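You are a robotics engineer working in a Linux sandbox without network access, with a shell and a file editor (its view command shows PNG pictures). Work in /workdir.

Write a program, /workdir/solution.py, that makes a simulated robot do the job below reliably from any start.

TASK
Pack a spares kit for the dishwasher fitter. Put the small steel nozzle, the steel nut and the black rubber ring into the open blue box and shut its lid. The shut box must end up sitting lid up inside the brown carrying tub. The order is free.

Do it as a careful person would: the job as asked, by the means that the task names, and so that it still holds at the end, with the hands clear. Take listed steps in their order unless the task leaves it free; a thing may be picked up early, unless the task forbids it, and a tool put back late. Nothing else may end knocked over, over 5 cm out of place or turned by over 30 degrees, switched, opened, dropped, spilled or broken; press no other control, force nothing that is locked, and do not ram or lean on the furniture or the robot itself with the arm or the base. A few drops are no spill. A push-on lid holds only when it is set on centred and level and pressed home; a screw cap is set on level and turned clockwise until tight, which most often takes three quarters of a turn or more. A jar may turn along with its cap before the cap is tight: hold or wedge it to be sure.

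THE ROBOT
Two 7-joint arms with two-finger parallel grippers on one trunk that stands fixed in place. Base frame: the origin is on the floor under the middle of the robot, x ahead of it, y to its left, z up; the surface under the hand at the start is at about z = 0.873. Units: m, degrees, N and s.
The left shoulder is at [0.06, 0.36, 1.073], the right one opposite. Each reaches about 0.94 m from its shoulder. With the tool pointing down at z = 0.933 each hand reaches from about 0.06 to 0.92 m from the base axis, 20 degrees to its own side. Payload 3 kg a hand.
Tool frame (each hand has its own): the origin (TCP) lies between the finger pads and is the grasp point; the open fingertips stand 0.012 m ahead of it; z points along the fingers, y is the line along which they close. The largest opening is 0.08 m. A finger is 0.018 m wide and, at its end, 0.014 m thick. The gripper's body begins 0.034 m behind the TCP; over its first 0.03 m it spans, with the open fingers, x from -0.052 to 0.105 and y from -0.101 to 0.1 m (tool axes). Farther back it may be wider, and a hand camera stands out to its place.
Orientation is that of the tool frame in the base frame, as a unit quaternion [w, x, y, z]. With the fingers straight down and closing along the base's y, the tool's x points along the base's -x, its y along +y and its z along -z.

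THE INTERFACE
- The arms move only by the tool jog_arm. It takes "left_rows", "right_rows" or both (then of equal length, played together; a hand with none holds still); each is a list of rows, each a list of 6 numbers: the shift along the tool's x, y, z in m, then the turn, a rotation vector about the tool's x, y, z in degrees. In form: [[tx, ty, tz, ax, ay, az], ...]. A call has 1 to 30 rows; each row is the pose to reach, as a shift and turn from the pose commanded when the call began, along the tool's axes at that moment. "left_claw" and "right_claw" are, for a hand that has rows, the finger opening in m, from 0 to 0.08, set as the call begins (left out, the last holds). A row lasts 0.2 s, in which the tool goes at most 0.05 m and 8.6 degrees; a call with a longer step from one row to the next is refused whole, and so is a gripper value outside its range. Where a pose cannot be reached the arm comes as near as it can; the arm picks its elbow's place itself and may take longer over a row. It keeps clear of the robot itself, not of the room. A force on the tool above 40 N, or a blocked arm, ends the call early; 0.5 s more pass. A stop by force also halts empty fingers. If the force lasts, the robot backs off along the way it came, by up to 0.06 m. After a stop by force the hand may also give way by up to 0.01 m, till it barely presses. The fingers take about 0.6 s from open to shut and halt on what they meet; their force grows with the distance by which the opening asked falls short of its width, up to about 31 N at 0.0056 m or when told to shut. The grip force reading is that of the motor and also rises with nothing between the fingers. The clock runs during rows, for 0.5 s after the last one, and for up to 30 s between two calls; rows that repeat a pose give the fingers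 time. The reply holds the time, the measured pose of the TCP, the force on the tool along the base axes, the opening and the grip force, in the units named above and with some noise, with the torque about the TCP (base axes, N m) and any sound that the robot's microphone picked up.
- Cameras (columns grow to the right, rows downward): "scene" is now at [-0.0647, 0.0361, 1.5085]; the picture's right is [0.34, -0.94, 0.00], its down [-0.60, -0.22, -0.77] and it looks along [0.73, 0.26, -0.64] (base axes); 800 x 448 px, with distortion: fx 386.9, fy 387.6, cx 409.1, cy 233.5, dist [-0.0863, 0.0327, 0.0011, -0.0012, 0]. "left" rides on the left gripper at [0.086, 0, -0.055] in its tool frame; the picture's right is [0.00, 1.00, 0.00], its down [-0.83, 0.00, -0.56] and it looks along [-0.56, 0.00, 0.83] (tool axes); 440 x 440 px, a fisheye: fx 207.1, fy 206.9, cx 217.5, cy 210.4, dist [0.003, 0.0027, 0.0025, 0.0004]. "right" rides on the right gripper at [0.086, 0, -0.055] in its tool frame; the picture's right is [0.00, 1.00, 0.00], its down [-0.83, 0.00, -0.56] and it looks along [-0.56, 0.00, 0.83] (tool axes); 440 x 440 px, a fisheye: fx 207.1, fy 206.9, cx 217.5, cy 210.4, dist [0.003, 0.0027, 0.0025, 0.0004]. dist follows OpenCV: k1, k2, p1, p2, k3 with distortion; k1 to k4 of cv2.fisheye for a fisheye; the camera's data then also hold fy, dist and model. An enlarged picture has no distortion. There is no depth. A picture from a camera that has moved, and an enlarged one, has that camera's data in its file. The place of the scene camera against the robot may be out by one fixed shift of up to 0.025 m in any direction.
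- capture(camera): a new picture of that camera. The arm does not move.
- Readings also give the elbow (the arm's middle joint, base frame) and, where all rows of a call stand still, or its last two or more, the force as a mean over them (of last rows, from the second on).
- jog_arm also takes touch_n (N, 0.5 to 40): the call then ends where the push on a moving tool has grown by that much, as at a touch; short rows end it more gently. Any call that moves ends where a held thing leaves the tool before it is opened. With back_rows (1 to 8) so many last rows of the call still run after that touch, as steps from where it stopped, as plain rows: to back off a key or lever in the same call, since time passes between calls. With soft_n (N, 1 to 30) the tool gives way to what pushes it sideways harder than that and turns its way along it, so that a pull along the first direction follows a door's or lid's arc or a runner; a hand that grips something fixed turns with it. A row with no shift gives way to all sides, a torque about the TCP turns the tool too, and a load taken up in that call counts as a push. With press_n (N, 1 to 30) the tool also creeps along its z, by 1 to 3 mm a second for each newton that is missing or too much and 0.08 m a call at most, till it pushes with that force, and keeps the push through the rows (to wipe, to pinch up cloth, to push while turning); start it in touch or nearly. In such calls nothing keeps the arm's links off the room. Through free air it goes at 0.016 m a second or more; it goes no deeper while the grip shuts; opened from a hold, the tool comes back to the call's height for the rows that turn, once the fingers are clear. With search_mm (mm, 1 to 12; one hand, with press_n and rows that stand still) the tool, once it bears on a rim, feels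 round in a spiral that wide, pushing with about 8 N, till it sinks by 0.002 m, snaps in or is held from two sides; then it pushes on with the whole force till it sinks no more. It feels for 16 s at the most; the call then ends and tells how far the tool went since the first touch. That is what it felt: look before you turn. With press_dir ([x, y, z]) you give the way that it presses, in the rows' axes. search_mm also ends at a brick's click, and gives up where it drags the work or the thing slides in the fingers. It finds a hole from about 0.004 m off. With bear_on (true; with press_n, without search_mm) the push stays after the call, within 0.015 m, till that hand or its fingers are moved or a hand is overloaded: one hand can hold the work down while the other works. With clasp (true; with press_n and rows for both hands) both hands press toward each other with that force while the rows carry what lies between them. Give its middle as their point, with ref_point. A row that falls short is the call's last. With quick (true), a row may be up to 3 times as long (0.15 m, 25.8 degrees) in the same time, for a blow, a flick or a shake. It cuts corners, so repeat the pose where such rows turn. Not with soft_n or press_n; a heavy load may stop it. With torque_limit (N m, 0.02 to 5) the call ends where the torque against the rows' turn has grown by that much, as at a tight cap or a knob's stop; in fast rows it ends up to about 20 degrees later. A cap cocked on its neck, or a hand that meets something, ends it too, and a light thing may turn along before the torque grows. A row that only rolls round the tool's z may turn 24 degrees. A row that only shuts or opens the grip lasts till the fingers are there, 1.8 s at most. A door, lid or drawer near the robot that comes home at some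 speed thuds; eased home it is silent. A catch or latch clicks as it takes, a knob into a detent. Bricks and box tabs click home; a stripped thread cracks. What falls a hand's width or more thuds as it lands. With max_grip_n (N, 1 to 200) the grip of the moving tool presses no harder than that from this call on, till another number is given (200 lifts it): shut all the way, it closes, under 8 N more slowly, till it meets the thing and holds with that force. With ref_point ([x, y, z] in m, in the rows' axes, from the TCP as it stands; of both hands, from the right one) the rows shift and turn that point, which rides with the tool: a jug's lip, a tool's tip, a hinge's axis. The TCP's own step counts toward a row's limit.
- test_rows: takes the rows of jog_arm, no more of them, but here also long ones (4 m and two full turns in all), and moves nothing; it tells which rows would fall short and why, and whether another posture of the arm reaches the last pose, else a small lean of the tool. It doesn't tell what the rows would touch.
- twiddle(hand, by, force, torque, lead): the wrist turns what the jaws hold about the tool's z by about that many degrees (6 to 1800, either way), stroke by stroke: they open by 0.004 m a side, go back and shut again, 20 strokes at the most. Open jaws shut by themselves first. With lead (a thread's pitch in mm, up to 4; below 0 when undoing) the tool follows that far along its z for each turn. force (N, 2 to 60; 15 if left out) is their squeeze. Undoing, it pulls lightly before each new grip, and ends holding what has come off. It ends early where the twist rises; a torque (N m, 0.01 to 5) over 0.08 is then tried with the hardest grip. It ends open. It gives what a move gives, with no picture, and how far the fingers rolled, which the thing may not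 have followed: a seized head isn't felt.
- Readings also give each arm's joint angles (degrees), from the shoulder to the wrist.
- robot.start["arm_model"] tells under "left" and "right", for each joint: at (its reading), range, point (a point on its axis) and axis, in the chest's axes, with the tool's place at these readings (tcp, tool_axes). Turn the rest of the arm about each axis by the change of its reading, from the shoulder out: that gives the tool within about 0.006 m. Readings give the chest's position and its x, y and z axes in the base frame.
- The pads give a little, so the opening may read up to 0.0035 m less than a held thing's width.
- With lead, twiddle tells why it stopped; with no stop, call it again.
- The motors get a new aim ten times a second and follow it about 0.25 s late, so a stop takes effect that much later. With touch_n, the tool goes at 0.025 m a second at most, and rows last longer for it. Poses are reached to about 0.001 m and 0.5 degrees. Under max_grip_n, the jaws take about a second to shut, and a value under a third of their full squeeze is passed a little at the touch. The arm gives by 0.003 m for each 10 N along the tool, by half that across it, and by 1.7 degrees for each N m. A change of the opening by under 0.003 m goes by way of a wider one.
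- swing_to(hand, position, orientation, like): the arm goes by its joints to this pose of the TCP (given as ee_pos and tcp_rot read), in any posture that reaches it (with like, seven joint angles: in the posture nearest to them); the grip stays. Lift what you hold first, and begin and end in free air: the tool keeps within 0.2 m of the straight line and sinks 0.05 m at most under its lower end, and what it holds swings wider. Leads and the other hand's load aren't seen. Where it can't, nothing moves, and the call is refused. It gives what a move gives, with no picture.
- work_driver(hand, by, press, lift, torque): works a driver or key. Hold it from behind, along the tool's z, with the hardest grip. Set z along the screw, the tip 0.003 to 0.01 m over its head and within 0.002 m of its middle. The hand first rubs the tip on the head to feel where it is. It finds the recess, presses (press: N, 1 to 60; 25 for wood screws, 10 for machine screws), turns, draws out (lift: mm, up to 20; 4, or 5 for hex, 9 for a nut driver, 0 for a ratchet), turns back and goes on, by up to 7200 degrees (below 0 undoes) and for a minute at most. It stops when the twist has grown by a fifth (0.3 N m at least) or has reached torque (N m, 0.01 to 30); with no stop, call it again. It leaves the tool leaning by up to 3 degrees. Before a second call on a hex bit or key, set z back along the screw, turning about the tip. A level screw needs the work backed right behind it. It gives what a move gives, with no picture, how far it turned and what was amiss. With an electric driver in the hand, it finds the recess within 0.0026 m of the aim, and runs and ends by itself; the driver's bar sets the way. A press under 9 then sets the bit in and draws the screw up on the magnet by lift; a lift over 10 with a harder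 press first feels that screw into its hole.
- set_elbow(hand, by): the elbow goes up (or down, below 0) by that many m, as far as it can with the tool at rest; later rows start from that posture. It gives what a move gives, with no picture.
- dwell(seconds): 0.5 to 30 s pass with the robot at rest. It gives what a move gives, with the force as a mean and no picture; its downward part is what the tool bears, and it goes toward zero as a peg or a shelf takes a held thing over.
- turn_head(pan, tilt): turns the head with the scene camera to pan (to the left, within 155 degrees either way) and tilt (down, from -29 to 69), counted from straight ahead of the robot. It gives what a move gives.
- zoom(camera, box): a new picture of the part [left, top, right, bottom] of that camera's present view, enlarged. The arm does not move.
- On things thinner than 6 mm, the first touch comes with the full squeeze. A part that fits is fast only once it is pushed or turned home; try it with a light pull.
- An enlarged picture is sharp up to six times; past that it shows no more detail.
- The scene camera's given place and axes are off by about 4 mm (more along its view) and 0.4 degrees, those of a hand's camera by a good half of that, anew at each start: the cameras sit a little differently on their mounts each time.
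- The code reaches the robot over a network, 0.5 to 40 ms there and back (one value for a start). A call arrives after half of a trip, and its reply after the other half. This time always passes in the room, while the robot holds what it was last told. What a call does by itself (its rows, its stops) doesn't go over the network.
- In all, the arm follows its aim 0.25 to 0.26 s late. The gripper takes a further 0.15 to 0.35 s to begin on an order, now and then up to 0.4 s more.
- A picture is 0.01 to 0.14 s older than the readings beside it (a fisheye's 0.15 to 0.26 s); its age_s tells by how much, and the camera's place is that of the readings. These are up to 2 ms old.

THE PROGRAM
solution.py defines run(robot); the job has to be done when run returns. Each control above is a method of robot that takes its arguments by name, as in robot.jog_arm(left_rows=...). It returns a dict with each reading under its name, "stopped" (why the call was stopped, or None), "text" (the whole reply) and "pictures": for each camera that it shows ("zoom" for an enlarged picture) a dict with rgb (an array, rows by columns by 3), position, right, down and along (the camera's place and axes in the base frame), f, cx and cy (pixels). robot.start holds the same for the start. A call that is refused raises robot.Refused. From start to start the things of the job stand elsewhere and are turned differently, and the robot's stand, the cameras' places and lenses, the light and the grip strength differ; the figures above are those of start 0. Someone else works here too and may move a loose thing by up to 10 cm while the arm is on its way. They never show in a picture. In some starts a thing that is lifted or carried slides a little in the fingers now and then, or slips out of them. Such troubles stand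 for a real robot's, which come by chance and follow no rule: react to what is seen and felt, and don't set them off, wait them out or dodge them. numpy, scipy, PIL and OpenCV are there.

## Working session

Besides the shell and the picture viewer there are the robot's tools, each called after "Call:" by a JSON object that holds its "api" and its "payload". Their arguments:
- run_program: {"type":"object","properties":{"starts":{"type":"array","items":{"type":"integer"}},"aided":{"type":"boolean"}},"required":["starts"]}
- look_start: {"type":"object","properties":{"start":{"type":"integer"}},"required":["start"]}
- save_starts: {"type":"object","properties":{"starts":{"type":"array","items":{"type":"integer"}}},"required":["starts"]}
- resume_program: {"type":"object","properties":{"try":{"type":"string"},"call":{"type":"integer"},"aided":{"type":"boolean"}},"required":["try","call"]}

Start 0 reads:
t: 0.0
left_ee_pos: [0.5422, 0.1808, 1.2965]
left_tcp_rot: [0.0, 0.0, 1.0, 0.0]
left_contact_force: [-0.2, 0.4, 0.3]
left_torque: [-0.01, 0.02, 0.0]
left_grip_width: 0.0799
left_finger_force: 0.0
left_joint angles: [15.2, -6.1, 4.7, 92.3, 0.5, 93.8, 19.9]
left_elbow: [0.1036, 0.3404, 1.3982]
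right_ee_pos: [0.6016, -0.246, 1.2972]
right_tcp_rot: [0.0, 0.0, 1.0, 0.0]
right_contact_force: [-0.1, -1.0, -0.6]
right_torque: [0.03, 0.03, 0.0]
right_grip_width: 0.08
right_finger_force: 0.1
right_joint angles: [6.8, 1.5, 5.2, 83.2, -0.1, 95.3, 12.0]
right_elbow: [0.1497, -0.3418, 1.3894]
chest position: [-0.0001, 0.0001, 1.073]
chest axes: [[1.0, -0.0002, 0.0], [0.0002, 1.0, 0.0], [0.0, 0.0, 1.0]]
head pan, tilt: [19.9, 39.4]
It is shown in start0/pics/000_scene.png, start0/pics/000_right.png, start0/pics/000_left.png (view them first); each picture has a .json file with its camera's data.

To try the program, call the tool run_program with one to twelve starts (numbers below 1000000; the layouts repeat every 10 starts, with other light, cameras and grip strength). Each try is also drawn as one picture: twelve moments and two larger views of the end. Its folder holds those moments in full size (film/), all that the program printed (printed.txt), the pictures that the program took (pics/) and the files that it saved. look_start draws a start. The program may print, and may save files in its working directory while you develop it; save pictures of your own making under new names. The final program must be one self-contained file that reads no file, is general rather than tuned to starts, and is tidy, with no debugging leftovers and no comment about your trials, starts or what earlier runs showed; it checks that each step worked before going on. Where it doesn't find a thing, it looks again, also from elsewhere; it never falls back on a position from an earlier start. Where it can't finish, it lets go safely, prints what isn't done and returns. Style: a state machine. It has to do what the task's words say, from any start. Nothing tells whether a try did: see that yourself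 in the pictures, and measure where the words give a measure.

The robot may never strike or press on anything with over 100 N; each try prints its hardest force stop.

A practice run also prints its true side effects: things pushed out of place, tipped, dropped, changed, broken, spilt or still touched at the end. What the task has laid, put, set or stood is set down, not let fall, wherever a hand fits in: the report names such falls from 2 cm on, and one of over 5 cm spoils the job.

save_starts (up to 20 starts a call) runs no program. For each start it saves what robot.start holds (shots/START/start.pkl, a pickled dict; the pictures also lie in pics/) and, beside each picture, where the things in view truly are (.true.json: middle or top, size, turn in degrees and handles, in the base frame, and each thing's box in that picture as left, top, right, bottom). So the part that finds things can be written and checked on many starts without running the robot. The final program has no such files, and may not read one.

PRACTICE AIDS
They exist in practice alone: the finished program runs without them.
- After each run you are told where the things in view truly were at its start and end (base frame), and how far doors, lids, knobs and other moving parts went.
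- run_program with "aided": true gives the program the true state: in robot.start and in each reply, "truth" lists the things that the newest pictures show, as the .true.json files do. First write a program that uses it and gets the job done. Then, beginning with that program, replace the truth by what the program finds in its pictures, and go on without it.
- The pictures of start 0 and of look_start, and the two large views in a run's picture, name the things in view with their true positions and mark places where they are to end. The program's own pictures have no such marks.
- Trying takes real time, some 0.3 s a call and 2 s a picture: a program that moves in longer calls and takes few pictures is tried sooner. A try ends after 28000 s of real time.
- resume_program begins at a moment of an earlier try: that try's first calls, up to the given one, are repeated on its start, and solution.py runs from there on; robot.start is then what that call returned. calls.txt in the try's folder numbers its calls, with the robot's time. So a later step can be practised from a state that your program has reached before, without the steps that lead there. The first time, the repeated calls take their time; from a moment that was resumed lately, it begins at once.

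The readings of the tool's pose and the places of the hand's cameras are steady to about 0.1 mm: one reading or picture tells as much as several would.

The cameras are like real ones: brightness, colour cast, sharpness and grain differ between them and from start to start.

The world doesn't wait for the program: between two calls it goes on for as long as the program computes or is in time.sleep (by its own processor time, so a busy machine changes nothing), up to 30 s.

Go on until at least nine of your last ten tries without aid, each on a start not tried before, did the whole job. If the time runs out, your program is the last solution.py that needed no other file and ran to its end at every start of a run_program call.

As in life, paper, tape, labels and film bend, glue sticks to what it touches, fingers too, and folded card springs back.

```bash
cd /workdir; ls -laR . | head -50; cat start0/pics/*.json; nproc; python3 -c "import cv2, scipy, numpy; print(cv2.__version__, scipy.__version__, numpy.__version__)"; pip list 2>/dev/null
```

```text
.:
total 16
drwxr-xr-x  4 agent agent 4096 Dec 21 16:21 .
drwxr-xr-x 22 root  root  4096 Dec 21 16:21 ..
drwxr-xr-x  2 agent agent 4096 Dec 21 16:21 pics
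drwxr-xr-x  3 agent agent 4096 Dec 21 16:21 start0

./pics:
total 8
drwxr-xr-x 2 agent agent 4096 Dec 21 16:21 .
drwxr-xr-x 4 agent agent 4096 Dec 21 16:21 ..

./start0:
total 12
drwxr-xr-x 3 agent agent 4096 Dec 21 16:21 .
drwxr-xr-x 4 agent agent 4096 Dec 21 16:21 ..
drwxr-xr-x 2 agent agent 4096 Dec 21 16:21 pics

./start0/pics:
total 928
drwxr-xr-x 2 agent agent   4096 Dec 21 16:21 .
drwxr-xr-x 3 agent agent   4096 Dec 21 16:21 ..
-rw-r--r-- 1 agent agent    271 Jan  1  1970 000_left.json
-rw-r--r-- 1 agent agent 238011 Jan  1  1970 000_left.png
-rw-r--r-- 1 agent agent    269 Jan  1  1970 000_right.json
-rw-r--r-- 1 agent agent 232899 Jan  1  1970 000_right.png
-rw-r--r-- 1 agent agent    277 Jan  1  1970 000_scene.json
-rw-r--r-- 1 agent agent 452904 Jan  1  1970 000_scene.png
{"position": [0.4573, 0.1806, 1.3511], "right": [0.0009, 1.0, -0.0004], "down": [0.8263, -0.0005, 0.5631], "along": [0.5631, -0.0008, -0.8263], "f": 207.1, "cx": 217.5, "cy": 210.4, "fy": 206.9, "dist": [0.003, 0.0027, 0.0025, 0.0004], "model": "fisheye", "age_s": 0.198}{"position": [0.5154, -0.245, 1.3525], "right": [0.0003, 1.0, 0.0004], "down": [0.8262, -0.0004, 0.5633], "along": [0.5633, 0.0001, -0.8262], "f": 207.1, "cx": 217.5, "cy": 210.4, "fy": 206.9, "dist": [0.003, 0.0027, 0.0025, 0.0004], "model": "fisheye", "age_s": 0.237}{"position": [-0.0647, 0.0361, 1.5085], "right": [0.3409, -0.9401, 0.0], "down": [-0.597, -0.2165, -0.7724], "along": [0.7261, 0.2634, -0.6351], "f": 386.9, "cx": 409.1, "cy": 233.5, "fy": 387.6, "dist": [-0.0863, 0.0327, 0.0011, -0.0012, 0], "model": "radial", "age_s": 0.024}2
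4.12.0 1.16.1 2.3.5
```

View /workdir/start0/pics/000_scene.png

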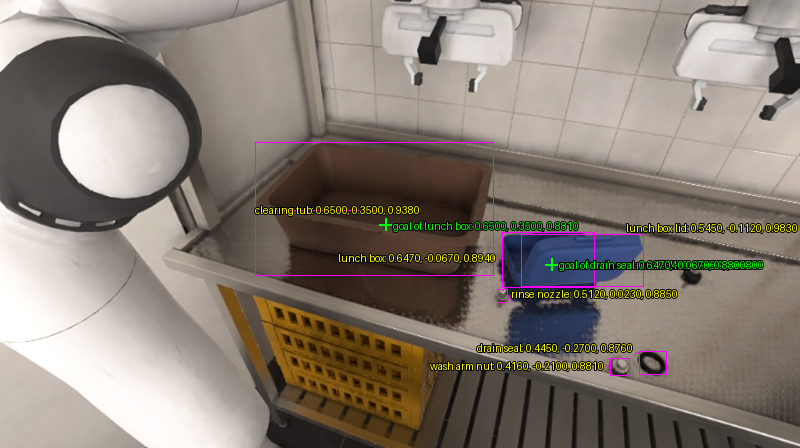

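View /workdir/start0/pics/000_right.png

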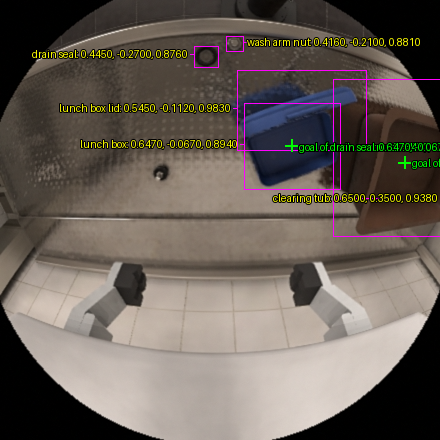

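View /workdir/start0/pics/000_left.png

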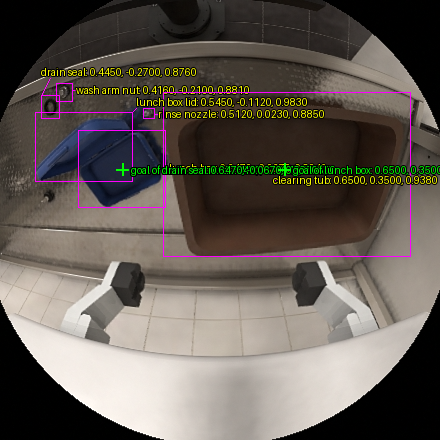

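Call:
{"api": "save_starts", "payload": {"starts": [0,1,2,3,4,5,6,7,8,9,10,11,12,13,14,15,16,17,18,19]}}

```text
shots/0: start.pkl, pics/000_scene.true.json, pics/000_right.true.json, pics/000_left.true.json
shots/1: start.pkl, pics/000_scene.true.json, pics/000_right.true.json, pics/000_left.true.json
shots/2: start.pkl, pics/000_scene.true.json, pics/000_right.true.json, pics/000_left.true.json
shots/3: start.pkl, pics/000_scene.true.json, pics/000_right.true.json, pics/000_left.true.json
shots/4: start.pkl, pics/000_scene.true.json, pics/000_right.true.json, pics/000_left.true.json
shots/5: start.pkl, pics/000_scene.true.json, pics/000_right.true.json, pics/000_left.true.json
shots/6: start.pkl, pics/000_scene.true.json, pics/000_right.true.json, pics/000_left.true.json
shots/7: start.pkl, pics/000_scene.true.json, pics/000_right.true.json, pics/000_left.true.json
shots/8: start.pkl, pics/000_scene.true.json, pics/000_right.true.json, pics/000_left.true.json
shots/9: start.pkl, pics/000_scene.true.json, pics/000_right.true.json, pics/000_left.true.json
shots/10: start.pkl, pics/000_scene.true.json, pics/000_right.true.json, pics/000_left.true.json
shots/11: start.pkl, pics/000_scene.true.json, pics/000_right.true.json, pics/000_left.true.json
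shots/12: start.pkl, pics/000_scene.true.json, pics/000_right.true.json, pics/000_left.true.json
shots/13: start.pkl, pics/000_scene.true.json, pics/000_right.true.json, pics/000_left.true.json
shots/14: start.pkl, pics/000_scene.true.json, pics/000_right.true.json, pics/000_left.true.json
shots/15: start.pkl, pics/000_scene.true.json, pics/000_right.true.json, pics/000_left.true.json
shots/16: start.pkl, pics/000_scene.true.json, pics/000_right.true.json, pics/000_left.true.json
shots/17: start.pkl, pics/000_scene.true.json, pics/000_right.true.json, pics/000_left.true.json
shots/18: start.pkl, pics/000_scene.true.json, pics/000_right.true.json, pics/000_left.true.json
shots/19: start.pkl, pics/000_scene.true.json, pics/000_right.true.json, pics/000_left.true.json
```

Call:
{"api": "look_start", "payload": {"start": 1}}

```text
t: 0.0
left_ee_pos: [0.4696, 0.1221, 1.3003]
left_tcp_rot: [0.0, 0.0, 1.0, 0.0]
left_contact_force: [-0.3, -0.2, 0.4]
left_torque: [0.03, 0.0, 0.02]
left_grip_width: 0.0802
left_finger_force: 0.1
left_joint angles: [19.7, -13.4, 8.8, 99.4, 2.0, 93.8, 28.4]
left_elbow: [0.0632, 0.3473, 1.3998]
right_ee_pos: [0.5869, -0.3326, 1.3022]
right_tcp_rot: [0.0, 0.0, 1.0, 0.0]
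right_contact_force: [-0.9, 0.1, -0.2]
right_torque: [-0.02, -0.01, -0.01]
right_grip_width: 0.0799
right_finger_force: 0.1
right_joint angles: [1.5, -3.2, 1.4, 88.2, 0.1, 95.0, 2.9]
right_elbow: [0.1237, -0.3571, 1.3915]
chest position: [0.0001, 0.0001, 1.0728]
chest axes: [[1.0, -0.0002, 0.0], [0.0002, 1.0, 0.0], [0.0, 0.0, 1.0]]
head pan, tilt: [15.6, 45.5]
pictures: runs/002_start1/pics/000_scene.png, runs/002_start1/pics/000_right.png, runs/002_start1/pics/000_left.png
```

```bash
cd /workdir; ls shots/0 shots/0/pics; cat shots/0/pics/000_scene.true.json; echo; python3 -c "
import pickle
s=pickle.load(open('shots/0/start.pkl','rb'))
for k,v in s.items():
    if k=='pictures':
        for c,p in v.items(): print(c,{a:(b if a!='rgb' else b.shape) for a,b in p.items()})
    else: print(k,repr(v))
"
```

```text
shots/0:
pics
start.pkl

shots/0/pics:
000_left.json
000_left.png
000_left.true.json
000_right.json
000_right.png
000_right.true.json
000_scene.json
000_scene.png
000_scene.true.json
{"time_s": 0.0, "things": [{"name": "rinse nozzle", "centre": [0.512, 0.023, 0.885], "size": [0.022, 0.022, 0.024], "yaw": 102.0, "tilt": 0, "foot_top_z": [0.873, 0.897], "box": [497, 289, 507, 302]}, {"name": "lunch box", "centre": [0.647, -0.067, 0.894], "size": [0.21, 0.138, 0.043], "yaw": 114.0, "tilt": 0, "foot_top_z": [0.873, 0.916], "box": [502, 232, 594, 287]}, {"name": "wash arm nut", "centre": [0.416, -0.21, 0.881], "size": [0.03, 0.03, 0.017], "yaw": -173.0, "tilt": 0, "foot_top_z": [0.873, 0.89], "box": [610, 358, 629, 375]}, {"name": "drain seal", "centre": [0.445, -0.27, 0.876], "size": [0.052, 0.045, 0.01], "yaw": 76.0, "tilt": 0, "foot_top_z": [0.872, 0.881], "box": [639, 351, 666, 374]}, {"name": "clearing tub", "centre": [0.65, 0.35, 0.938], "size": [0.5, 0.34, 0.13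], "yaw": -86.0, "tilt": 0, "foot_top_z": [0.873, 1.003], "box": [255, 142, 493, 275]}, {"name": "lunch box lid", "centre": [0.545, -0.112, 0.983], "handles": [[0.543, -0.113, 1.054]], "moves": "turns", "axis": [0.4, -0.92, 0.0], "pivot": [0.582, -0.096, 0.917], "now": 105.0, "shut_open": [0.0, 105.0], "box": [521, 234, 643, 286]}]}
stopped None
text 't: 0.0\nleft_ee_pos: [0.5422, 0.1808, 1.2965]\nleft_tcp_rot: [0.0, 0.0, 1.0, 0.0]\nleft_contact_force: [-0.2, 0.4, 0.3]\nleft_torque: [-0.01, 0.02, 0.0]\nleft_grip_width: 0.0799\nleft_finger_force: 0.0\nleft_joint angles: [15.2, -6.1, 4.7, 92.3, 0.5, 93.8, 19.9]\nleft_elbow: [0.1036, 0.3404, 1.3982]\nright_ee_pos: [0.6016, -0.246, 1.2972]\nright_tcp_rot: [0.0, 0.0, 1.0, 0.0]\nright_contact_force: [-0.1, -1.0, -0.6]\nright_torque: [0.03, 0.03, 0.0]\nright_grip_width: 0.08\nright_finger_force: 0.1\nright_joint angles: [6.8, 1.5, 5.2, 83.2, -0.1, 95.3, 12.0]\nright_elbow: [0.1497, -0.3418, 1.3894]\nchest position: [-0.0001, 0.0001, 1.073]\nchest axes: [[1.0, -0.0002, 0.0], [0.0002, 1.0, 0.0], [0.0, 0.0, 1.0]]\nhead pan, tilt: [19.9, 39.4]'
t 0.0
left_ee_pos [0.5422, 0.1808, 1.2965]
left_tcp_rot [0.0, 0.0, 1.0, 0.0]
left_contact_force [-0.2, 0.4, 0.3]
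left_torque [-0.01, 0.02, 0.0]
left_grip_width 0.0799
left_finger_force 0.0
left_joint angles [15.2, -6.1, 4.7, 92.3, 0.5, 93.8, 19.9]
left_elbow [0.1036, 0.3404, 1.3982]
right_ee_pos [0.6016, -0.246, 1.2972]
right_tcp_rot [0.0, 0.0, 1.0, 0.0]
right_contact_force [-0.1, -1.0, -0.6]
right_torque [0.03, 0.03, 0.0]
right_grip_width 0.08
right_finger_force 0.1
right_joint angles [6.8, 1.5, 5.2, 83.2, -0.1, 95.3, 12.0]
right_elbow [0.1497, -0.3418, 1.3894]
chest position [-0.0001, 0.0001, 1.073]
chest axes [[1.0, -0.0002, 0.0], [0.0002, 1.0, 0.0], [0.0, 0.0, 1.0]]
head pan, tilt [19.9, 39.4]
scene {'position': array([-0.0647,  0.0361,  1.5085]), 'right': array([ 0.3409, -0.9401,  0.    ]), 'down': array([-0.597 , -0.2165, -0.7724]), 'along': array([ 0.7261,  0.2634, -0.6351]), 'f': 386.9, 'cx': 409.1, 'cy': 233.5, 'fy': 387.6, 'dist': array([-0.0863,  0.0327,  0.0011, -0.0012,  0.    ]), 'model': 'radial', 'age_s': 0.024, 'rgb': (448, 800, 3)}
right {'position': array([ 0.5154, -0.245 ,  1.3525]), 'right': array([3.e-04, 1.e+00, 4.e-04]), 'down': array([ 8.262e-01, -4.000e-04,  5.633e-01]), 'along': array([ 5.633e-01,  1.000e-04, -8.262e-01]), 'f': 207.1, 'cx': 217.5, 'cy': 210.4, 'fy': 206.9, 'dist': array([0.003 , 0.0027, 0.0025, 0.0004]), 'model': 'fisheye', 'age_s': 0.237, 'rgb': (440, 440, 3)}
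left {'position': array([0.4573, 0.1806, 1.3511]), 'right': array([ 9.e-04,  1.e+00, -4.e-04]), 'down': array([ 8.263e-01, -5.000e-04,  5.631e-01]), 'along': array([ 5.631e-01, -8.000e-04, -8.263e-01]), 'f': 207.1, 'cx': 217.5, 'cy': 210.4, 'fy': 206.9, 'dist': array([0.003 , 0.0027, 0.0025, 0.0004]), 'model': 'fisheye', 'age_s': 0.198, 'rgb': (440, 440, 3)}
arm_model {'left': {'at': [15.25, -6.1, 4.71, 92.28, 0.54, 93.78, 19.94], 'range': [[-164.0, 164.0], [-99.0, 99.0], [-164.0, 164.0], [6.0, 174.0], [-164.0, 164.0], [-33.0, 179.0], [-209.0, 119.0]], 'point': [[0.06, 0.36, 0.0], [0.06, 0.36, 0.0], [0.0276, 0.3688, 0.3142], [0.1047, 0.3408, 0.3229], [0.4595, 0.2112, 0.4307], [0.4595, 0.2112, 0.4307], [0.5422, 0.1811, 0.3237]], 'axis': [[0.0, 0.0, -1.0], [0.263, 0.9648, 0.0], [0.1025, -0.0279, -0.9943], [0.3408, 0.9401, 0.0087], [-0.9379, 0.3406, -0.0662], [0.3414, 0.9399, -0.0007], [0.0, 0.0007, 1.0]], 'slides': [False, False, False, False, False, False, False], 'tcp': [0.5422, 0.181, 0.2237], 'tool_axes': [[-1.0, 0.0004, 0.0], [0.0004, 1.0, -0.0007], [0.0, -0.0007, -1.0]]}, 'right': {'at': [6.81, 1.53, 5.19, 83.18, -0.14, 95.29, 11.99], 'range': [[-164.0, 164.0], [-99.0, 99.0], [-164.0, 164.0], [6.0, 174.0], [-164.0, 164.0], [-33.0, 179.0], [-209.0, 119.0]], 'point': [[0.06, -0.36, 0.0], [0.06, -0.36, 0.0], [0.0684, -0.359, 0.3159], [0.1491, -0.3418, 0.3137], [0.5157, -0.2642, 0.4312], [0.5157, -0.2642, 0.4312], [0.6018, -0.2459, 0.3242]], 'axis': [[0.0, 0.0, 1.0], [-0.1186, 0.9929, 0.0], [0.0266, 0.0032, 0.9996], [-0.2079, 0.9781, 0.0024], [0.974, 0.2068, 0.0922], [-0.2077, 0.9782, 0.0], [0.0, 0.0, -1.0]], 'slides': [False, False, False, False, False, False, False], 'tcp': [0.6018, -0.2459, 0.2242], 'tool_axes': [[-1.0, 0.0001, 0.0], [0.0001, 1.0, 0.0], [0.0, 0.0, -1.0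]]}}
```

```bash
cd /workdir; python3 -c "
import cv2,numpy as np,pickle
ims=[]
for i in range(10):
    s=pickle.load(open(f'shots/{i}/start.pkl','rb'))
    im=s['pictures']['scene']['rgb'][:,:,::-1].copy()
    cv2.putText(im,str(i),(10,30),0,1,(0,0,255),2)
    ims.append(im)
cv2.imwrite('pics/a.png',np.vstack([np.hstack(ims[i:i+2]) for i in range(0,6,2)]))
cv2.imwrite('pics/b.png',np.vstack([np.hstack(ims[i:i+2]) for i in range(6,10,2)]))
"
```

```text
(no output)
```

View /workdir/pics/a.png

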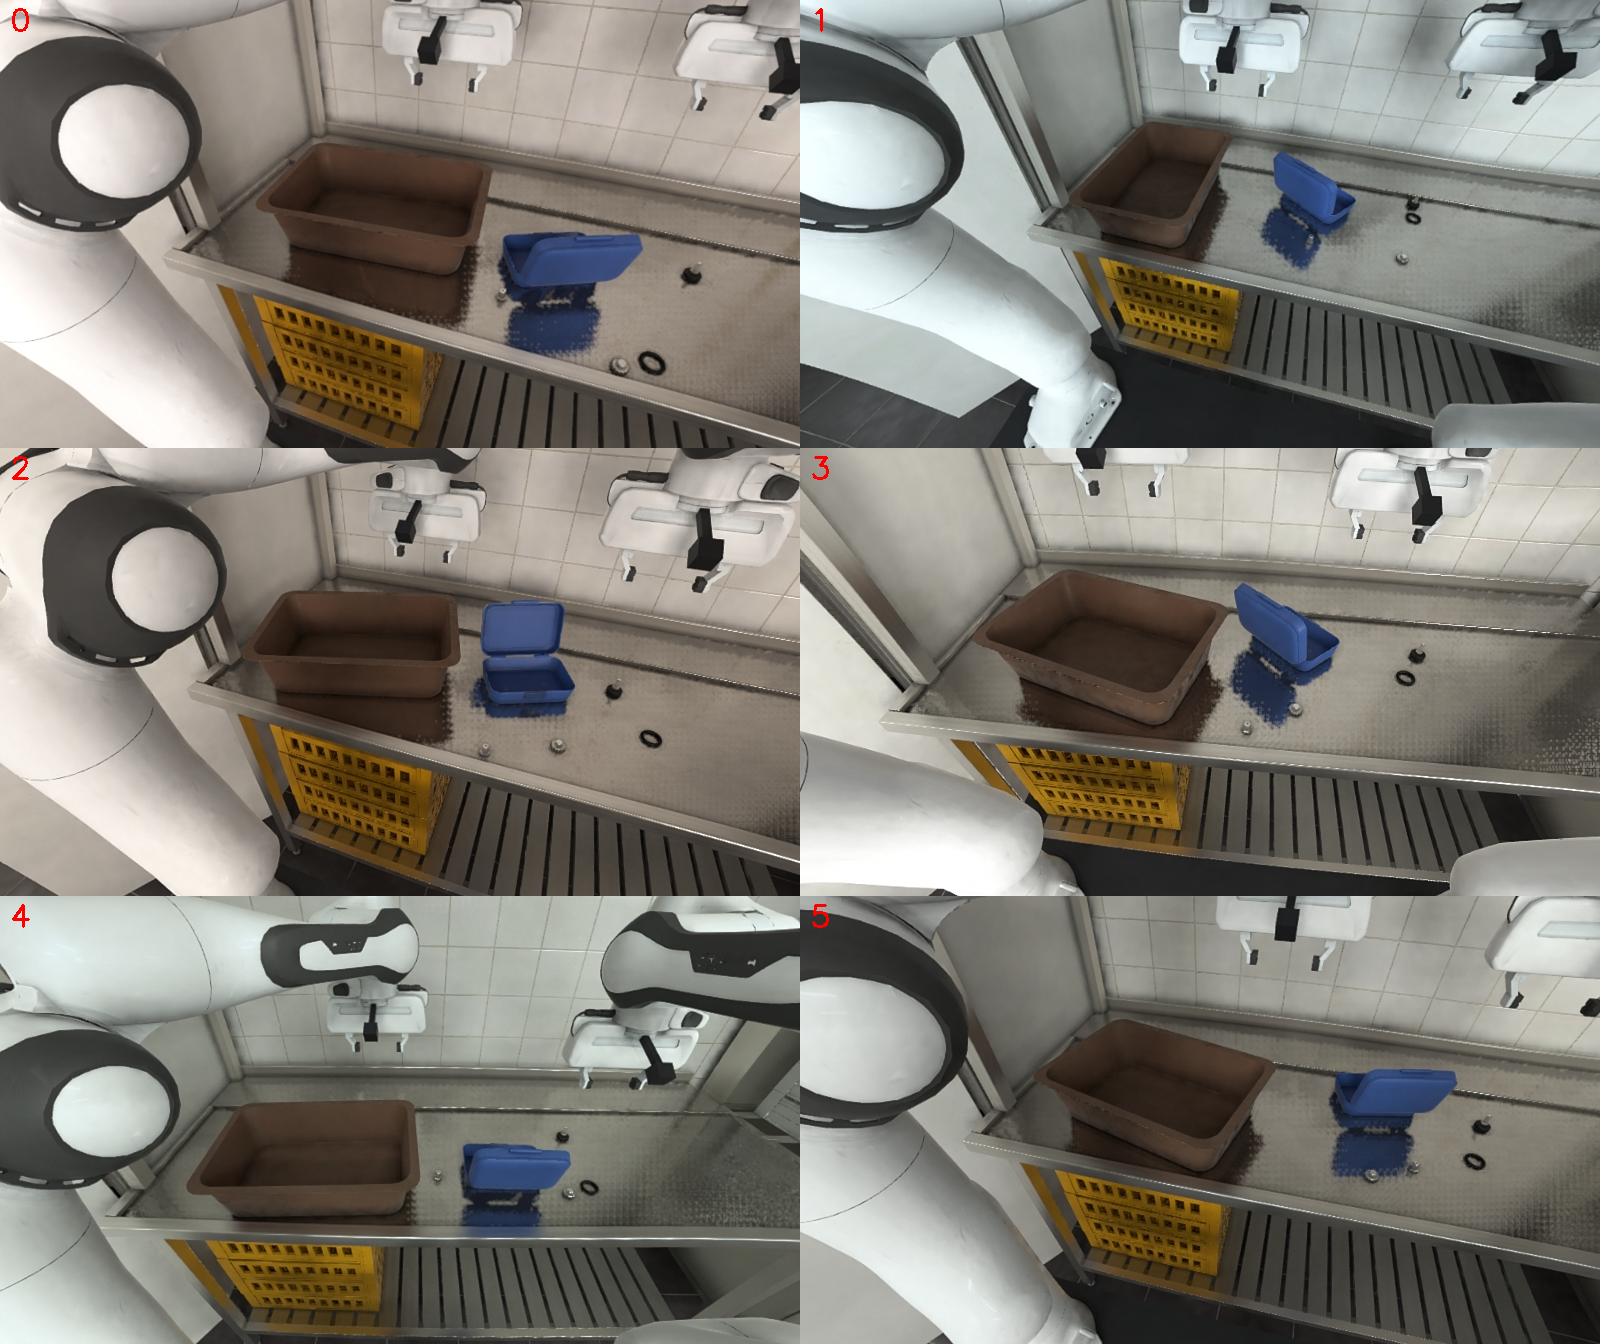

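View /workdir/pics/b.png

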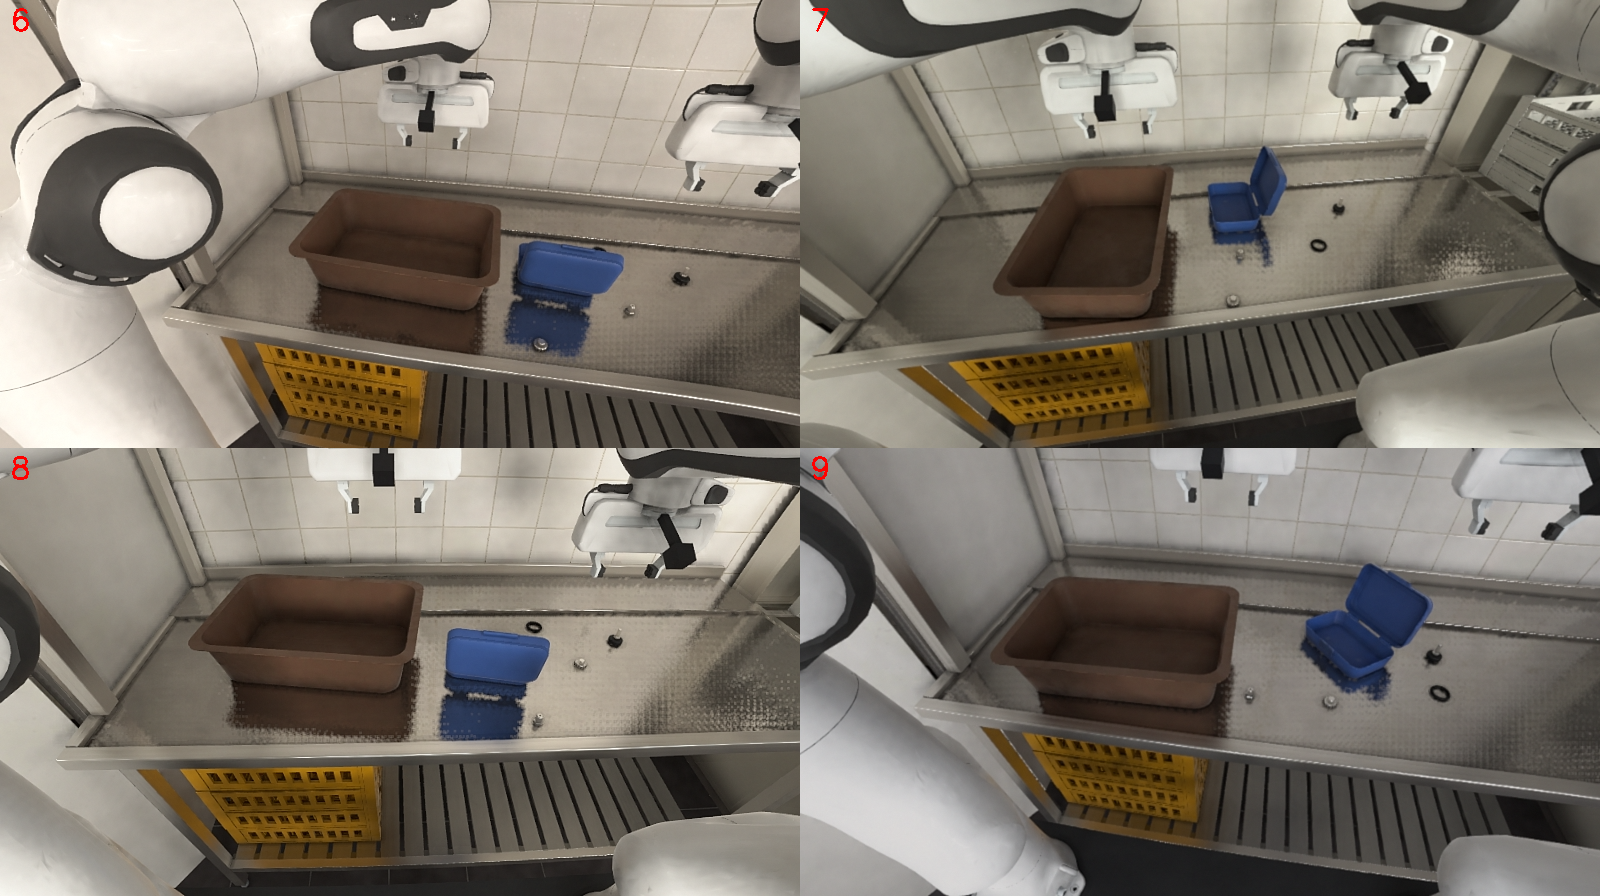

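```bash
cd /workdir; python3 -c "
import json,glob,pickle
for i in range(20):
    T={}
    for c in ['scene','left','right']:
        for t in json.load(open(f'shots/{i}/pics/000_{c}.true.json'))['things']:
            T.setdefault(t['name'],t)
    s=pickle.load(open(f'shots/{i}/start.pkl','rb'))
    print('---',i,s['left_ee_pos'],s['right_ee_pos'],s['chest position'],s['head pan, tilt'],s['pictures']['scene']['position'],s['pictures']['scene']['f'],s['pictures']['left']['f'])
    if i<12:
      for n in sorted(T):
        t=T[n]; print('  ',n,{k:v for k,v in t.items() if k not in('name','box','moves','shut_open','tilt')})
"
```

```text
--- 0 [0.5422, 0.1808, 1.2965] [0.6016, -0.246, 1.2972] [-0.0001, 0.0001, 1.073] [19.9, 39.4] [-0.0647  0.0361  1.5085] 386.9 207.1
   clearing tub {'centre': [0.65, 0.35, 0.938], 'size': [0.5, 0.34, 0.13], 'yaw': -86.0, 'foot_top_z': [0.873, 1.003]}
   drain seal {'centre': [0.445, -0.27, 0.876], 'size': [0.052, 0.045, 0.01], 'yaw': 76.0, 'foot_top_z': [0.872, 0.881]}
   lunch box {'centre': [0.647, -0.067, 0.894], 'size': [0.21, 0.138, 0.043], 'yaw': 114.0, 'foot_top_z': [0.873, 0.916]}
   lunch box lid {'centre': [0.545, -0.112, 0.983], 'handles': [[0.543, -0.113, 1.054]], 'axis': [0.4, -0.92, 0.0], 'pivot': [0.582, -0.096, 0.917], 'now': 105.0}
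   rinse nozzle {'centre': [0.512, 0.023, 0.885], 'size': [0.022, 0.022, 0.024], 'yaw': 102.0, 'foot_top_z': [0.873, 0.897]}
   wash arm nut {'centre': [0.416, -0.21, 0.881], 'size': [0.03, 0.03, 0.017], 'yaw': -173.0, 'foot_top_z': [0.873, 0.89]}
--- 1 [0.4696, 0.1221, 1.3003] [0.5869, -0.3326, 1.3022] [0.0001, 0.0001, 1.0728] [15.6, 45.5] [-0.0684  0.0267  1.4975] 300.1 207.1
   clearing tub {'centre': [0.634, 0.369, 0.938], 'size': [0.5, 0.34, 0.13], 'yaw': 179.0, 'foot_top_z': [0.873, 1.003]}
   drain seal {'centre': [0.748, -0.417, 0.876], 'size': [0.052, 0.045, 0.01], 'yaw': -98.0, 'foot_top_z': [0.872, 0.881]}
   lunch box {'centre': [0.744, -0.11, 0.894], 'size': [0.21, 0.138, 0.043], 'yaw': 53.0, 'foot_top_z': [0.873, 0.916]}
   lunch box lid {'centre': [0.655, -0.043, 0.983], 'handles': [[0.653, -0.041, 1.054]], 'axis': [-0.6, -0.8, 0.0], 'pivot': [0.687, -0.067, 0.917], 'now': 105.0}
   rinse nozzle {'centre': [0.554, -0.099, 0.885], 'size': [0.022, 0.022, 0.024], 'yaw': -155.0, 'foot_top_z': [0.873, 0.897]}
   wash arm nut {'centre': [0.556, -0.351, 0.881], 'size': [0.03, 0.03, 0.017], 'yaw': -78.0, 'foot_top_z': [0.873, 0.89]}
--- 2 [0.583, 0.2309, 1.2381] [0.5035, -0.1448, 1.2851] [0.0, -0.0002, 1.073] [19.9, 40.1] [-0.0652  0.0358  1.5073] 374.8 207.1
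   clearing tub {'centre': [0.666, 0.424, 0.938], 'size': [0.5, 0.34, 0.13], 'yaw': -74.0, 'foot_top_z': [0.873, 1.003]}
   drain seal {'centre': [0.632, -0.299, 0.876], 'size': [0.052, 0.045, 0.01], 'yaw': 143.0, 'foot_top_z': [0.872, 0.881]}
   lunch box {'centre': [0.718, -0.005, 0.894], 'size': [0.21, 0.138, 0.043], 'yaw': -68.0, 'foot_top_z': [0.873, 0.916]}
   lunch box lid {'centre': [0.821, 0.037, 0.983], 'handles': [[0.823, 0.038, 1.054]], 'axis': [-0.38, 0.92, 0.0], 'pivot': [0.784, 0.022, 0.917], 'now': 105.0}
   rinse nozzle {'centre': [0.47, 0.05, 0.885], 'size': [0.022, 0.022, 0.024], 'yaw': -171.0, 'foot_top_z': [0.873, 0.897]}
   wash arm nut {'centre': [0.538, -0.097, 0.881], 'size': [0.03, 0.03, 0.017], 'yaw': 72.0, 'foot_top_z': [0.873, 0.89]}
--- 3 [0.4701, 0.2081, 1.3188] [0.4828, -0.1901, 1.2679] [-0.0002, 0.0, 1.073] [6.6, 45.9] [-0.0658  0.0114  1.4969] 361.2 207.1
   clearing tub {'centre': [0.555, 0.333, 0.938], 'size': [0.5, 0.34, 0.13], 'yaw': -107.0, 'foot_top_z': [0.873, 1.003]}
   drain seal {'centre': [0.586, -0.39, 0.876], 'size': [0.052, 0.045, 0.01], 'yaw': 72.0, 'foot_top_z': [0.872, 0.881]}
   lunch box {'centre': [0.685, -0.115, 0.894], 'size': [0.21, 0.138, 0.043], 'yaw': 44.0, 'foot_top_z': [0.873, 0.916]}
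   lunch box lid {'centre': [0.607, -0.034, 0.983], 'handles': [[0.606, -0.033, 1.054]], 'axis': [-0.72, -0.69, 0.0], 'pivot': [0.636, -0.064, 0.917], 'now': 105.0}
   rinse nozzle {'centre': [0.388, -0.007, 0.885], 'size': [0.022, 0.022, 0.024], 'yaw': -129.0, 'foot_top_z': [0.873, 0.897]}
   wash arm nut {'centre': [0.453, -0.111, 0.881], 'size': [0.03, 0.03, 0.017], 'yaw': 1.0, 'foot_top_z': [0.873, 0.89]}
--- 4 [0.6018, 0.0841, 1.2209] [0.4485, -0.3466, 1.2278] [-0.0, 0.0001, 1.0728] [1.1, 38.3] [-0.0573  0.002   1.5106] 319.3 207.1
   clearing tub {'centre': [0.547, 0.247, 0.938], 'size': [0.5, 0.34, 0.13], 'yaw': -87.0, 'foot_top_z': [0.873, 1.003]}
   drain seal {'centre': [0.517, -0.46, 0.876], 'size': [0.052, 0.045, 0.01], 'yaw': -174.0, 'foot_top_z': [0.872, 0.881]}
   lunch box {'centre': [0.572, -0.234, 0.894], 'size': [0.21, 0.138, 0.043], 'yaw': 89.0, 'foot_top_z': [0.873, 0.916]}
   lunch box lid {'centre': [0.46, -0.232, 0.983], 'handles': [[0.458, -0.232, 1.054]], 'axis': [-0.02, -1.0, 0.0], 'pivot': [0.501, -0.233, 0.917], 'now': 105.0}
   rinse nozzle {'centre': [0.547, -0.06, 0.885], 'size': [0.022, 0.022, 0.024], 'yaw': -16.0, 'foot_top_z': [0.873, 0.897]}
   wash arm nut {'centre': [0.494, -0.395, 0.881], 'size': [0.03, 0.03, 0.017], 'yaw': 139.0, 'foot_top_z': [0.873, 0.89]}
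--- 5 [0.4825, 0.0512, 1.3115] [0.4482, -0.2945, 1.3052] [0.0, -0.0002, 1.0728] [13.7, 44.5] [-0.0664  0.0238  1.4994] 352.2 207.1
   clearing tub {'centre': [0.585, 0.318, 0.938], 'size': [0.5, 0.34, 0.13], 'yaw': -105.0, 'foot_top_z': [0.873, 1.003]}
   drain seal {'centre': [0.591, -0.456, 0.876], 'size': [0.052, 0.045, 0.01], 'yaw': -135.0, 'foot_top_z': [0.872, 0.881]}
   lunch box {'centre': [0.764, -0.236, 0.894], 'size': [0.21, 0.138, 0.043], 'yaw': 103.0, 'foot_top_z': [0.873, 0.916]}
   lunch box lid {'centre': [0.655, -0.261, 0.983], 'handles': [[0.653, -0.261, 1.054]], 'axis': [0.22, -0.98, 0.0], 'pivot': [0.695, -0.252, 0.917], 'now': 105.0}
   rinse nozzle {'centre': [0.53, -0.303, 0.885], 'size': [0.022, 0.022, 0.024], 'yaw': 146.0, 'foot_top_z': [0.873, 0.897]}
   wash arm nut {'centre': [0.487, -0.205, 0.881], 'size': [0.03, 0.03, 0.017], 'yaw': -70.0, 'foot_top_z': [0.873, 0.89]}
--- 6 [0.574, 0.0826, 1.2697] [0.4235, -0.3534, 1.2961] [-0.0, -0.0001, 1.073] [9.7, 36.0] [-0.0568  0.0182  1.5149] 332.9 207.1
   clearing tub {'centre': [0.655, 0.159, 0.938], 'size': [0.5, 0.34, 0.13], 'yaw': 86.0, 'foot_top_z': [0.873, 1.003]}
   drain seal {'centre': [0.807, -0.416, 0.876], 'size': [0.052, 0.045, 0.01], 'yaw': -78.0, 'foot_top_z': [0.872, 0.881]}
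   lunch box {'centre': [0.685, -0.26, 0.894], 'size': [0.21, 0.138, 0.043], 'yaw': 84.0, 'foot_top_z': [0.873, 0.916]}
   lunch box lid {'centre': [0.574, -0.248, 0.983], 'handles': [[0.572, -0.248, 1.054]], 'axis': [-0.11, -0.99, 0.0], 'pivot': [0.614, -0.252, 0.917], 'now': 105.0}
   rinse nozzle {'centre': [0.574, -0.425, 0.885], 'size': [0.022, 0.022, 0.024], 'yaw': 12.0, 'foot_top_z': [0.873, 0.897]}
   wash arm nut {'centre': [0.441, -0.189, 0.881], 'size': [0.03, 0.03, 0.017], 'yaw': 0.0, 'foot_top_z': [0.873, 0.89]}
--- 7 [0.4824, 0.0522, 1.2828] [0.5067, -0.423, 1.2778] [-0.0, 0.0, 1.0732] [-8.1, 40.6] [-0.0605 -0.0147  1.5063] 330.4 207.1
   clearing tub {'centre': [0.625, 0.155, 0.938], 'size': [0.5, 0.34, 0.13], 'yaw': -8.0, 'foot_top_z': [0.873, 1.003]}
   drain seal {'centre': [0.57, -0.423, 0.876], 'size': [0.052, 0.045, 0.01], 'yaw': 85.0, 'foot_top_z': [0.872, 0.881]}
   lunch box {'centre': [0.761, -0.211, 0.894], 'size': [0.21, 0.138, 0.043], 'yaw': 177.0, 'foot_top_z': [0.873, 0.916]}
   lunch box lid {'centre': [0.755, -0.323, 0.983], 'handles': [[0.755, -0.325, 1.054]], 'axis': [1.0, -0.05, 0.0], 'pivot': [0.757, -0.282, 0.917], 'now': 105.0}
   rinse nozzle {'centre': [0.558, -0.194, 0.885], 'size': [0.022, 0.022, 0.024], 'yaw': -78.0, 'foot_top_z': [0.873, 0.897]}
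   wash arm nut {'centre': [0.414, -0.145, 0.881], 'size': [0.03, 0.03, 0.017], 'yaw': -167.0, 'foot_top_z': [0.873, 0.89]}
--- 8 [0.4848, 0.0176, 1.3141] [0.4584, -0.3614, 1.2267] [-0.0001, -0.0002, 1.073] [-2.2, 43.9] [-0.063  -0.0038  1.5005] 367.6 207.1
   clearing tub {'centre': [0.69, 0.2, 0.938], 'size': [0.5, 0.34, 0.13], 'yaw': -98.0, 'foot_top_z': [0.873, 1.003]}
   drain seal {'centre': [0.792, -0.39, 0.876], 'size': [0.052, 0.045, 0.01], 'yaw': 177.0, 'foot_top_z': [0.872, 0.881]}
   lunch box {'centre': [0.632, -0.222, 0.894], 'size': [0.21, 0.138, 0.043], 'yaw': 78.0, 'foot_top_z': [0.873, 0.916]}
   lunch box lid {'centre': [0.522, -0.2, 0.983], 'handles': [[0.521, -0.199, 1.054]], 'axis': [-0.2, -0.98, 0.0], 'pivot': [0.562, -0.208, 0.917], 'now': 105.0}
   rinse nozzle {'centre': [0.439, -0.297, 0.885], 'size': [0.022, 0.022, 0.024], 'yaw': -9.0, 'foot_top_z': [0.873, 0.897]}
   wash arm nut {'centre': [0.626, -0.466, 0.881], 'size': [0.03, 0.03, 0.017], 'yaw': -144.0, 'foot_top_z': [0.873, 0.89]}
--- 9 [0.48, 0.0704, 1.2997] [0.438, -0.3277, 1.3012] [-0.0001, 0.0001, 1.0731] [8.6, 46.8] [-0.0674  0.0146  1.4953] 354.2 207.1
   clearing tub {'centre': [0.537, 0.293, 0.938], 'size': [0.5, 0.34, 0.13], 'yaw': -89.0, 'foot_top_z': [0.873, 1.003]}
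   drain seal {'centre': [0.543, -0.45, 0.876], 'size': [0.052, 0.045, 0.01], 'yaw': -25.0, 'foot_top_z': [0.872, 0.881]}
   lunch box {'centre': [0.668, -0.237, 0.894], 'size': [0.21, 0.138, 0.043], 'yaw': -145.0, 'foot_top_z': [0.873, 0.916]}
   lunch box lid {'centre': [0.733, -0.328, 0.983], 'handles': [[0.734, -0.33, 1.054]], 'axis': [0.82, 0.58, 0.0], 'pivot': [0.709, -0.295, 0.917], 'now': 105.0}
   rinse nozzle {'centre': [0.468, -0.004, 0.885], 'size': [0.022, 0.022, 0.024], 'yaw': -125.0, 'foot_top_z': [0.873, 0.897]}
   wash arm nut {'centre': [0.474, -0.185, 0.881], 'size': [0.03, 0.03, 0.017], 'yaw': 169.0, 'foot_top_z': [0.873, 0.89]}
--- 10 [0.587, 0.2341, 1.2963] [0.4574, -0.1617, 1.3132] [0.0001, -0.0001, 1.0731] [15.1, 47.1] [-0.0699  0.0254  1.4948] 408.2 207.1
   clearing tub {'centre': [0.65, 0.35, 0.938], 'size': [0.5, 0.34, 0.13], 'yaw': -86.0, 'foot_top_z': [0.873, 1.003]}
   drain seal {'centre': [0.445, -0.27, 0.876], 'size': [0.052, 0.045, 0.01], 'yaw': 76.0, 'foot_top_z': [0.872, 0.881]}
   lunch box {'centre': [0.647, -0.067, 0.894], 'size': [0.21, 0.138, 0.043], 'yaw': 114.0, 'foot_top_z': [0.873, 0.916]}
   lunch box lid {'centre': [0.545, -0.112, 0.983], 'handles': [[0.543, -0.113, 1.054]], 'axis': [0.4, -0.92, 0.0], 'pivot': [0.582, -0.096, 0.917], 'now': 105.0}
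   rinse nozzle {'centre': [0.512, 0.023, 0.885], 'size': [0.022, 0.022, 0.024], 'yaw': 102.0, 'foot_top_z': [0.873, 0.897]}
   wash arm nut {'centre': [0.416, -0.21, 0.881], 'size': [0.03, 0.03, 0.017], 'yaw': -173.0, 'foot_top_z': [0.873, 0.89]}
--- 11 [0.5337, 0.1965, 1.2716] [0.5585, -0.2621, 1.2929] [0.0002, -0.0, 1.0731] [4.7, 34.5] [-0.0544  0.009   1.5177] 403.8 207.1
   clearing tub {'centre': [0.634, 0.369, 0.938], 'size': [0.5, 0.34, 0.13], 'yaw': 179.0, 'foot_top_z': [0.873, 1.003]}
   drain seal {'centre': [0.748, -0.417, 0.876], 'size': [0.052, 0.045, 0.01], 'yaw': -98.0, 'foot_top_z': [0.872, 0.881]}
   lunch box {'centre': [0.744, -0.11, 0.894], 'size': [0.21, 0.138, 0.043], 'yaw': 53.0, 'foot_top_z': [0.873, 0.916]}
   lunch box lid {'centre': [0.655, -0.042, 0.983], 'handles': [[0.653, -0.041, 1.054]], 'axis': [-0.6, -0.8, 0.0], 'pivot': [0.687, -0.067, 0.917], 'now': 105.0}
   rinse nozzle {'centre': [0.554, -0.099, 0.885], 'size': [0.022, 0.022, 0.024], 'yaw': -155.0, 'foot_top_z': [0.873, 0.897]}
   wash arm nut {'centre': [0.556, -0.351, 0.881], 'size': [0.03, 0.03, 0.017], 'yaw': -78.0, 'foot_top_z': [0.873, 0.89]}
--- 12 [0.5743, 0.2586, 1.2677] [0.5158, -0.2025, 1.2759] [0.0, 0.0001, 1.0731] [6.2, 43.1] [-0.0627  0.011   1.5018] 328.8 207.1
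--- 13 [0.5684, 0.1973, 1.2471] [0.5086, -0.2738, 1.2599] [0.0001, 0.0001, 1.0729] [19.7, 37.0] [-0.0625  0.0364  1.5129] 314.7 207.1
--- 14 [0.484, 0.0337, 1.2794] [0.4692, -0.4433, 1.2937] [0.0, 0.0, 1.073] [0.0, 47.9] [-6.7500e-02  1.0000e-04  1.4936e+00] 360.6 207.1
--- 15 [0.4677, 0.1286, 1.2908] [0.5446, -0.3712, 1.2523] [0.0002, -0.0001, 1.0729] [13.7, 46.3] [-0.0685  0.0233  1.4961] 321.9 207.1
--- 16 [0.5571, 0.0555, 1.237] [0.4781, -0.4574, 1.2495] [-0.0002, 0.0, 1.073] [5.3, 35.2] [-0.0551  0.0102  1.5164] 348.8 207.1
--- 17 [0.5556, 0.0509, 1.2731] [0.4388, -0.2851, 1.2792] [0.0, 0.0001, 1.0732] [-11.1, 41.4] [-0.0622 -0.02    1.5049] 328.0 207.1
--- 18 [0.6089, 0.1127, 1.2319] [0.5499, -0.4191, 1.3133] [0.0001, 0.0001, 1.0729] [-2.5, 40.0] [-0.059  -0.0045  1.5075] 349.3 207.1
--- 19 [0.6111, 0.1281, 1.2543] [0.4348, -0.3675, 1.2424] [-0.0001, 0.0001, 1.0728] [14.4, 50.1] [-0.0732  0.0232  1.4898] 339.4 207.1
```

```bash
cd /workdir; cat > solution.py <<'EOF'
import numpy as np, pickle
def run(robot):
    s=robot.start
    print(s['truth'])
    print([m for m in dir(robot) if not m.startswith('_')])
    T={t['name']:t for t in (s['truth'] if isinstance(s['truth'],list) else s['truth']['scene'])}
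    r=robot.zoom(camera='scene',box=[450,140,600,270])
    print(r['text']); print({k:v for k,v in r['pictures']['zoom'].items() if k!='rgb'}, r['pictures']['zoom']['rgb'].shape)
    r=robot.zoom(camera='scene',box=[460,265,580,335])
    r=robot.zoom(camera='scene',box=[580,220,700,310])
    r=robot.zoom(camera='right',box=[200,100,380,250])
    print(r['text']); print({k:v for k,v in r['pictures']['zoom'].items() if k!='rgb'}, r['pictures']['zoom']['rgb'].shape)
    r=robot.zoom(camera='scene',box=[230,130,480,270])
    r=robot.turn_head(pan=-15,tilt=40)
    print(r['text'], r['pictures'].keys())
    r=robot.turn_head(pan=-30,tilt=10)
    r=robot.turn_head(pan=30,tilt=5)
    r=robot.test_rows(right_rows=[[0,0.4,0.3,0,0,0],[-0.3,0.6,0.3,0,0,0]])
    print(r)
    r=robot.jog_arm(right_rows=[[0,0,0.02,0,0,0],[0,0,0.04,0,0,0]])
    print({k:v for k,v in r.items() if k!='pictures'}, r['pictures'].keys())
EOF
```

```text
(no output)
```

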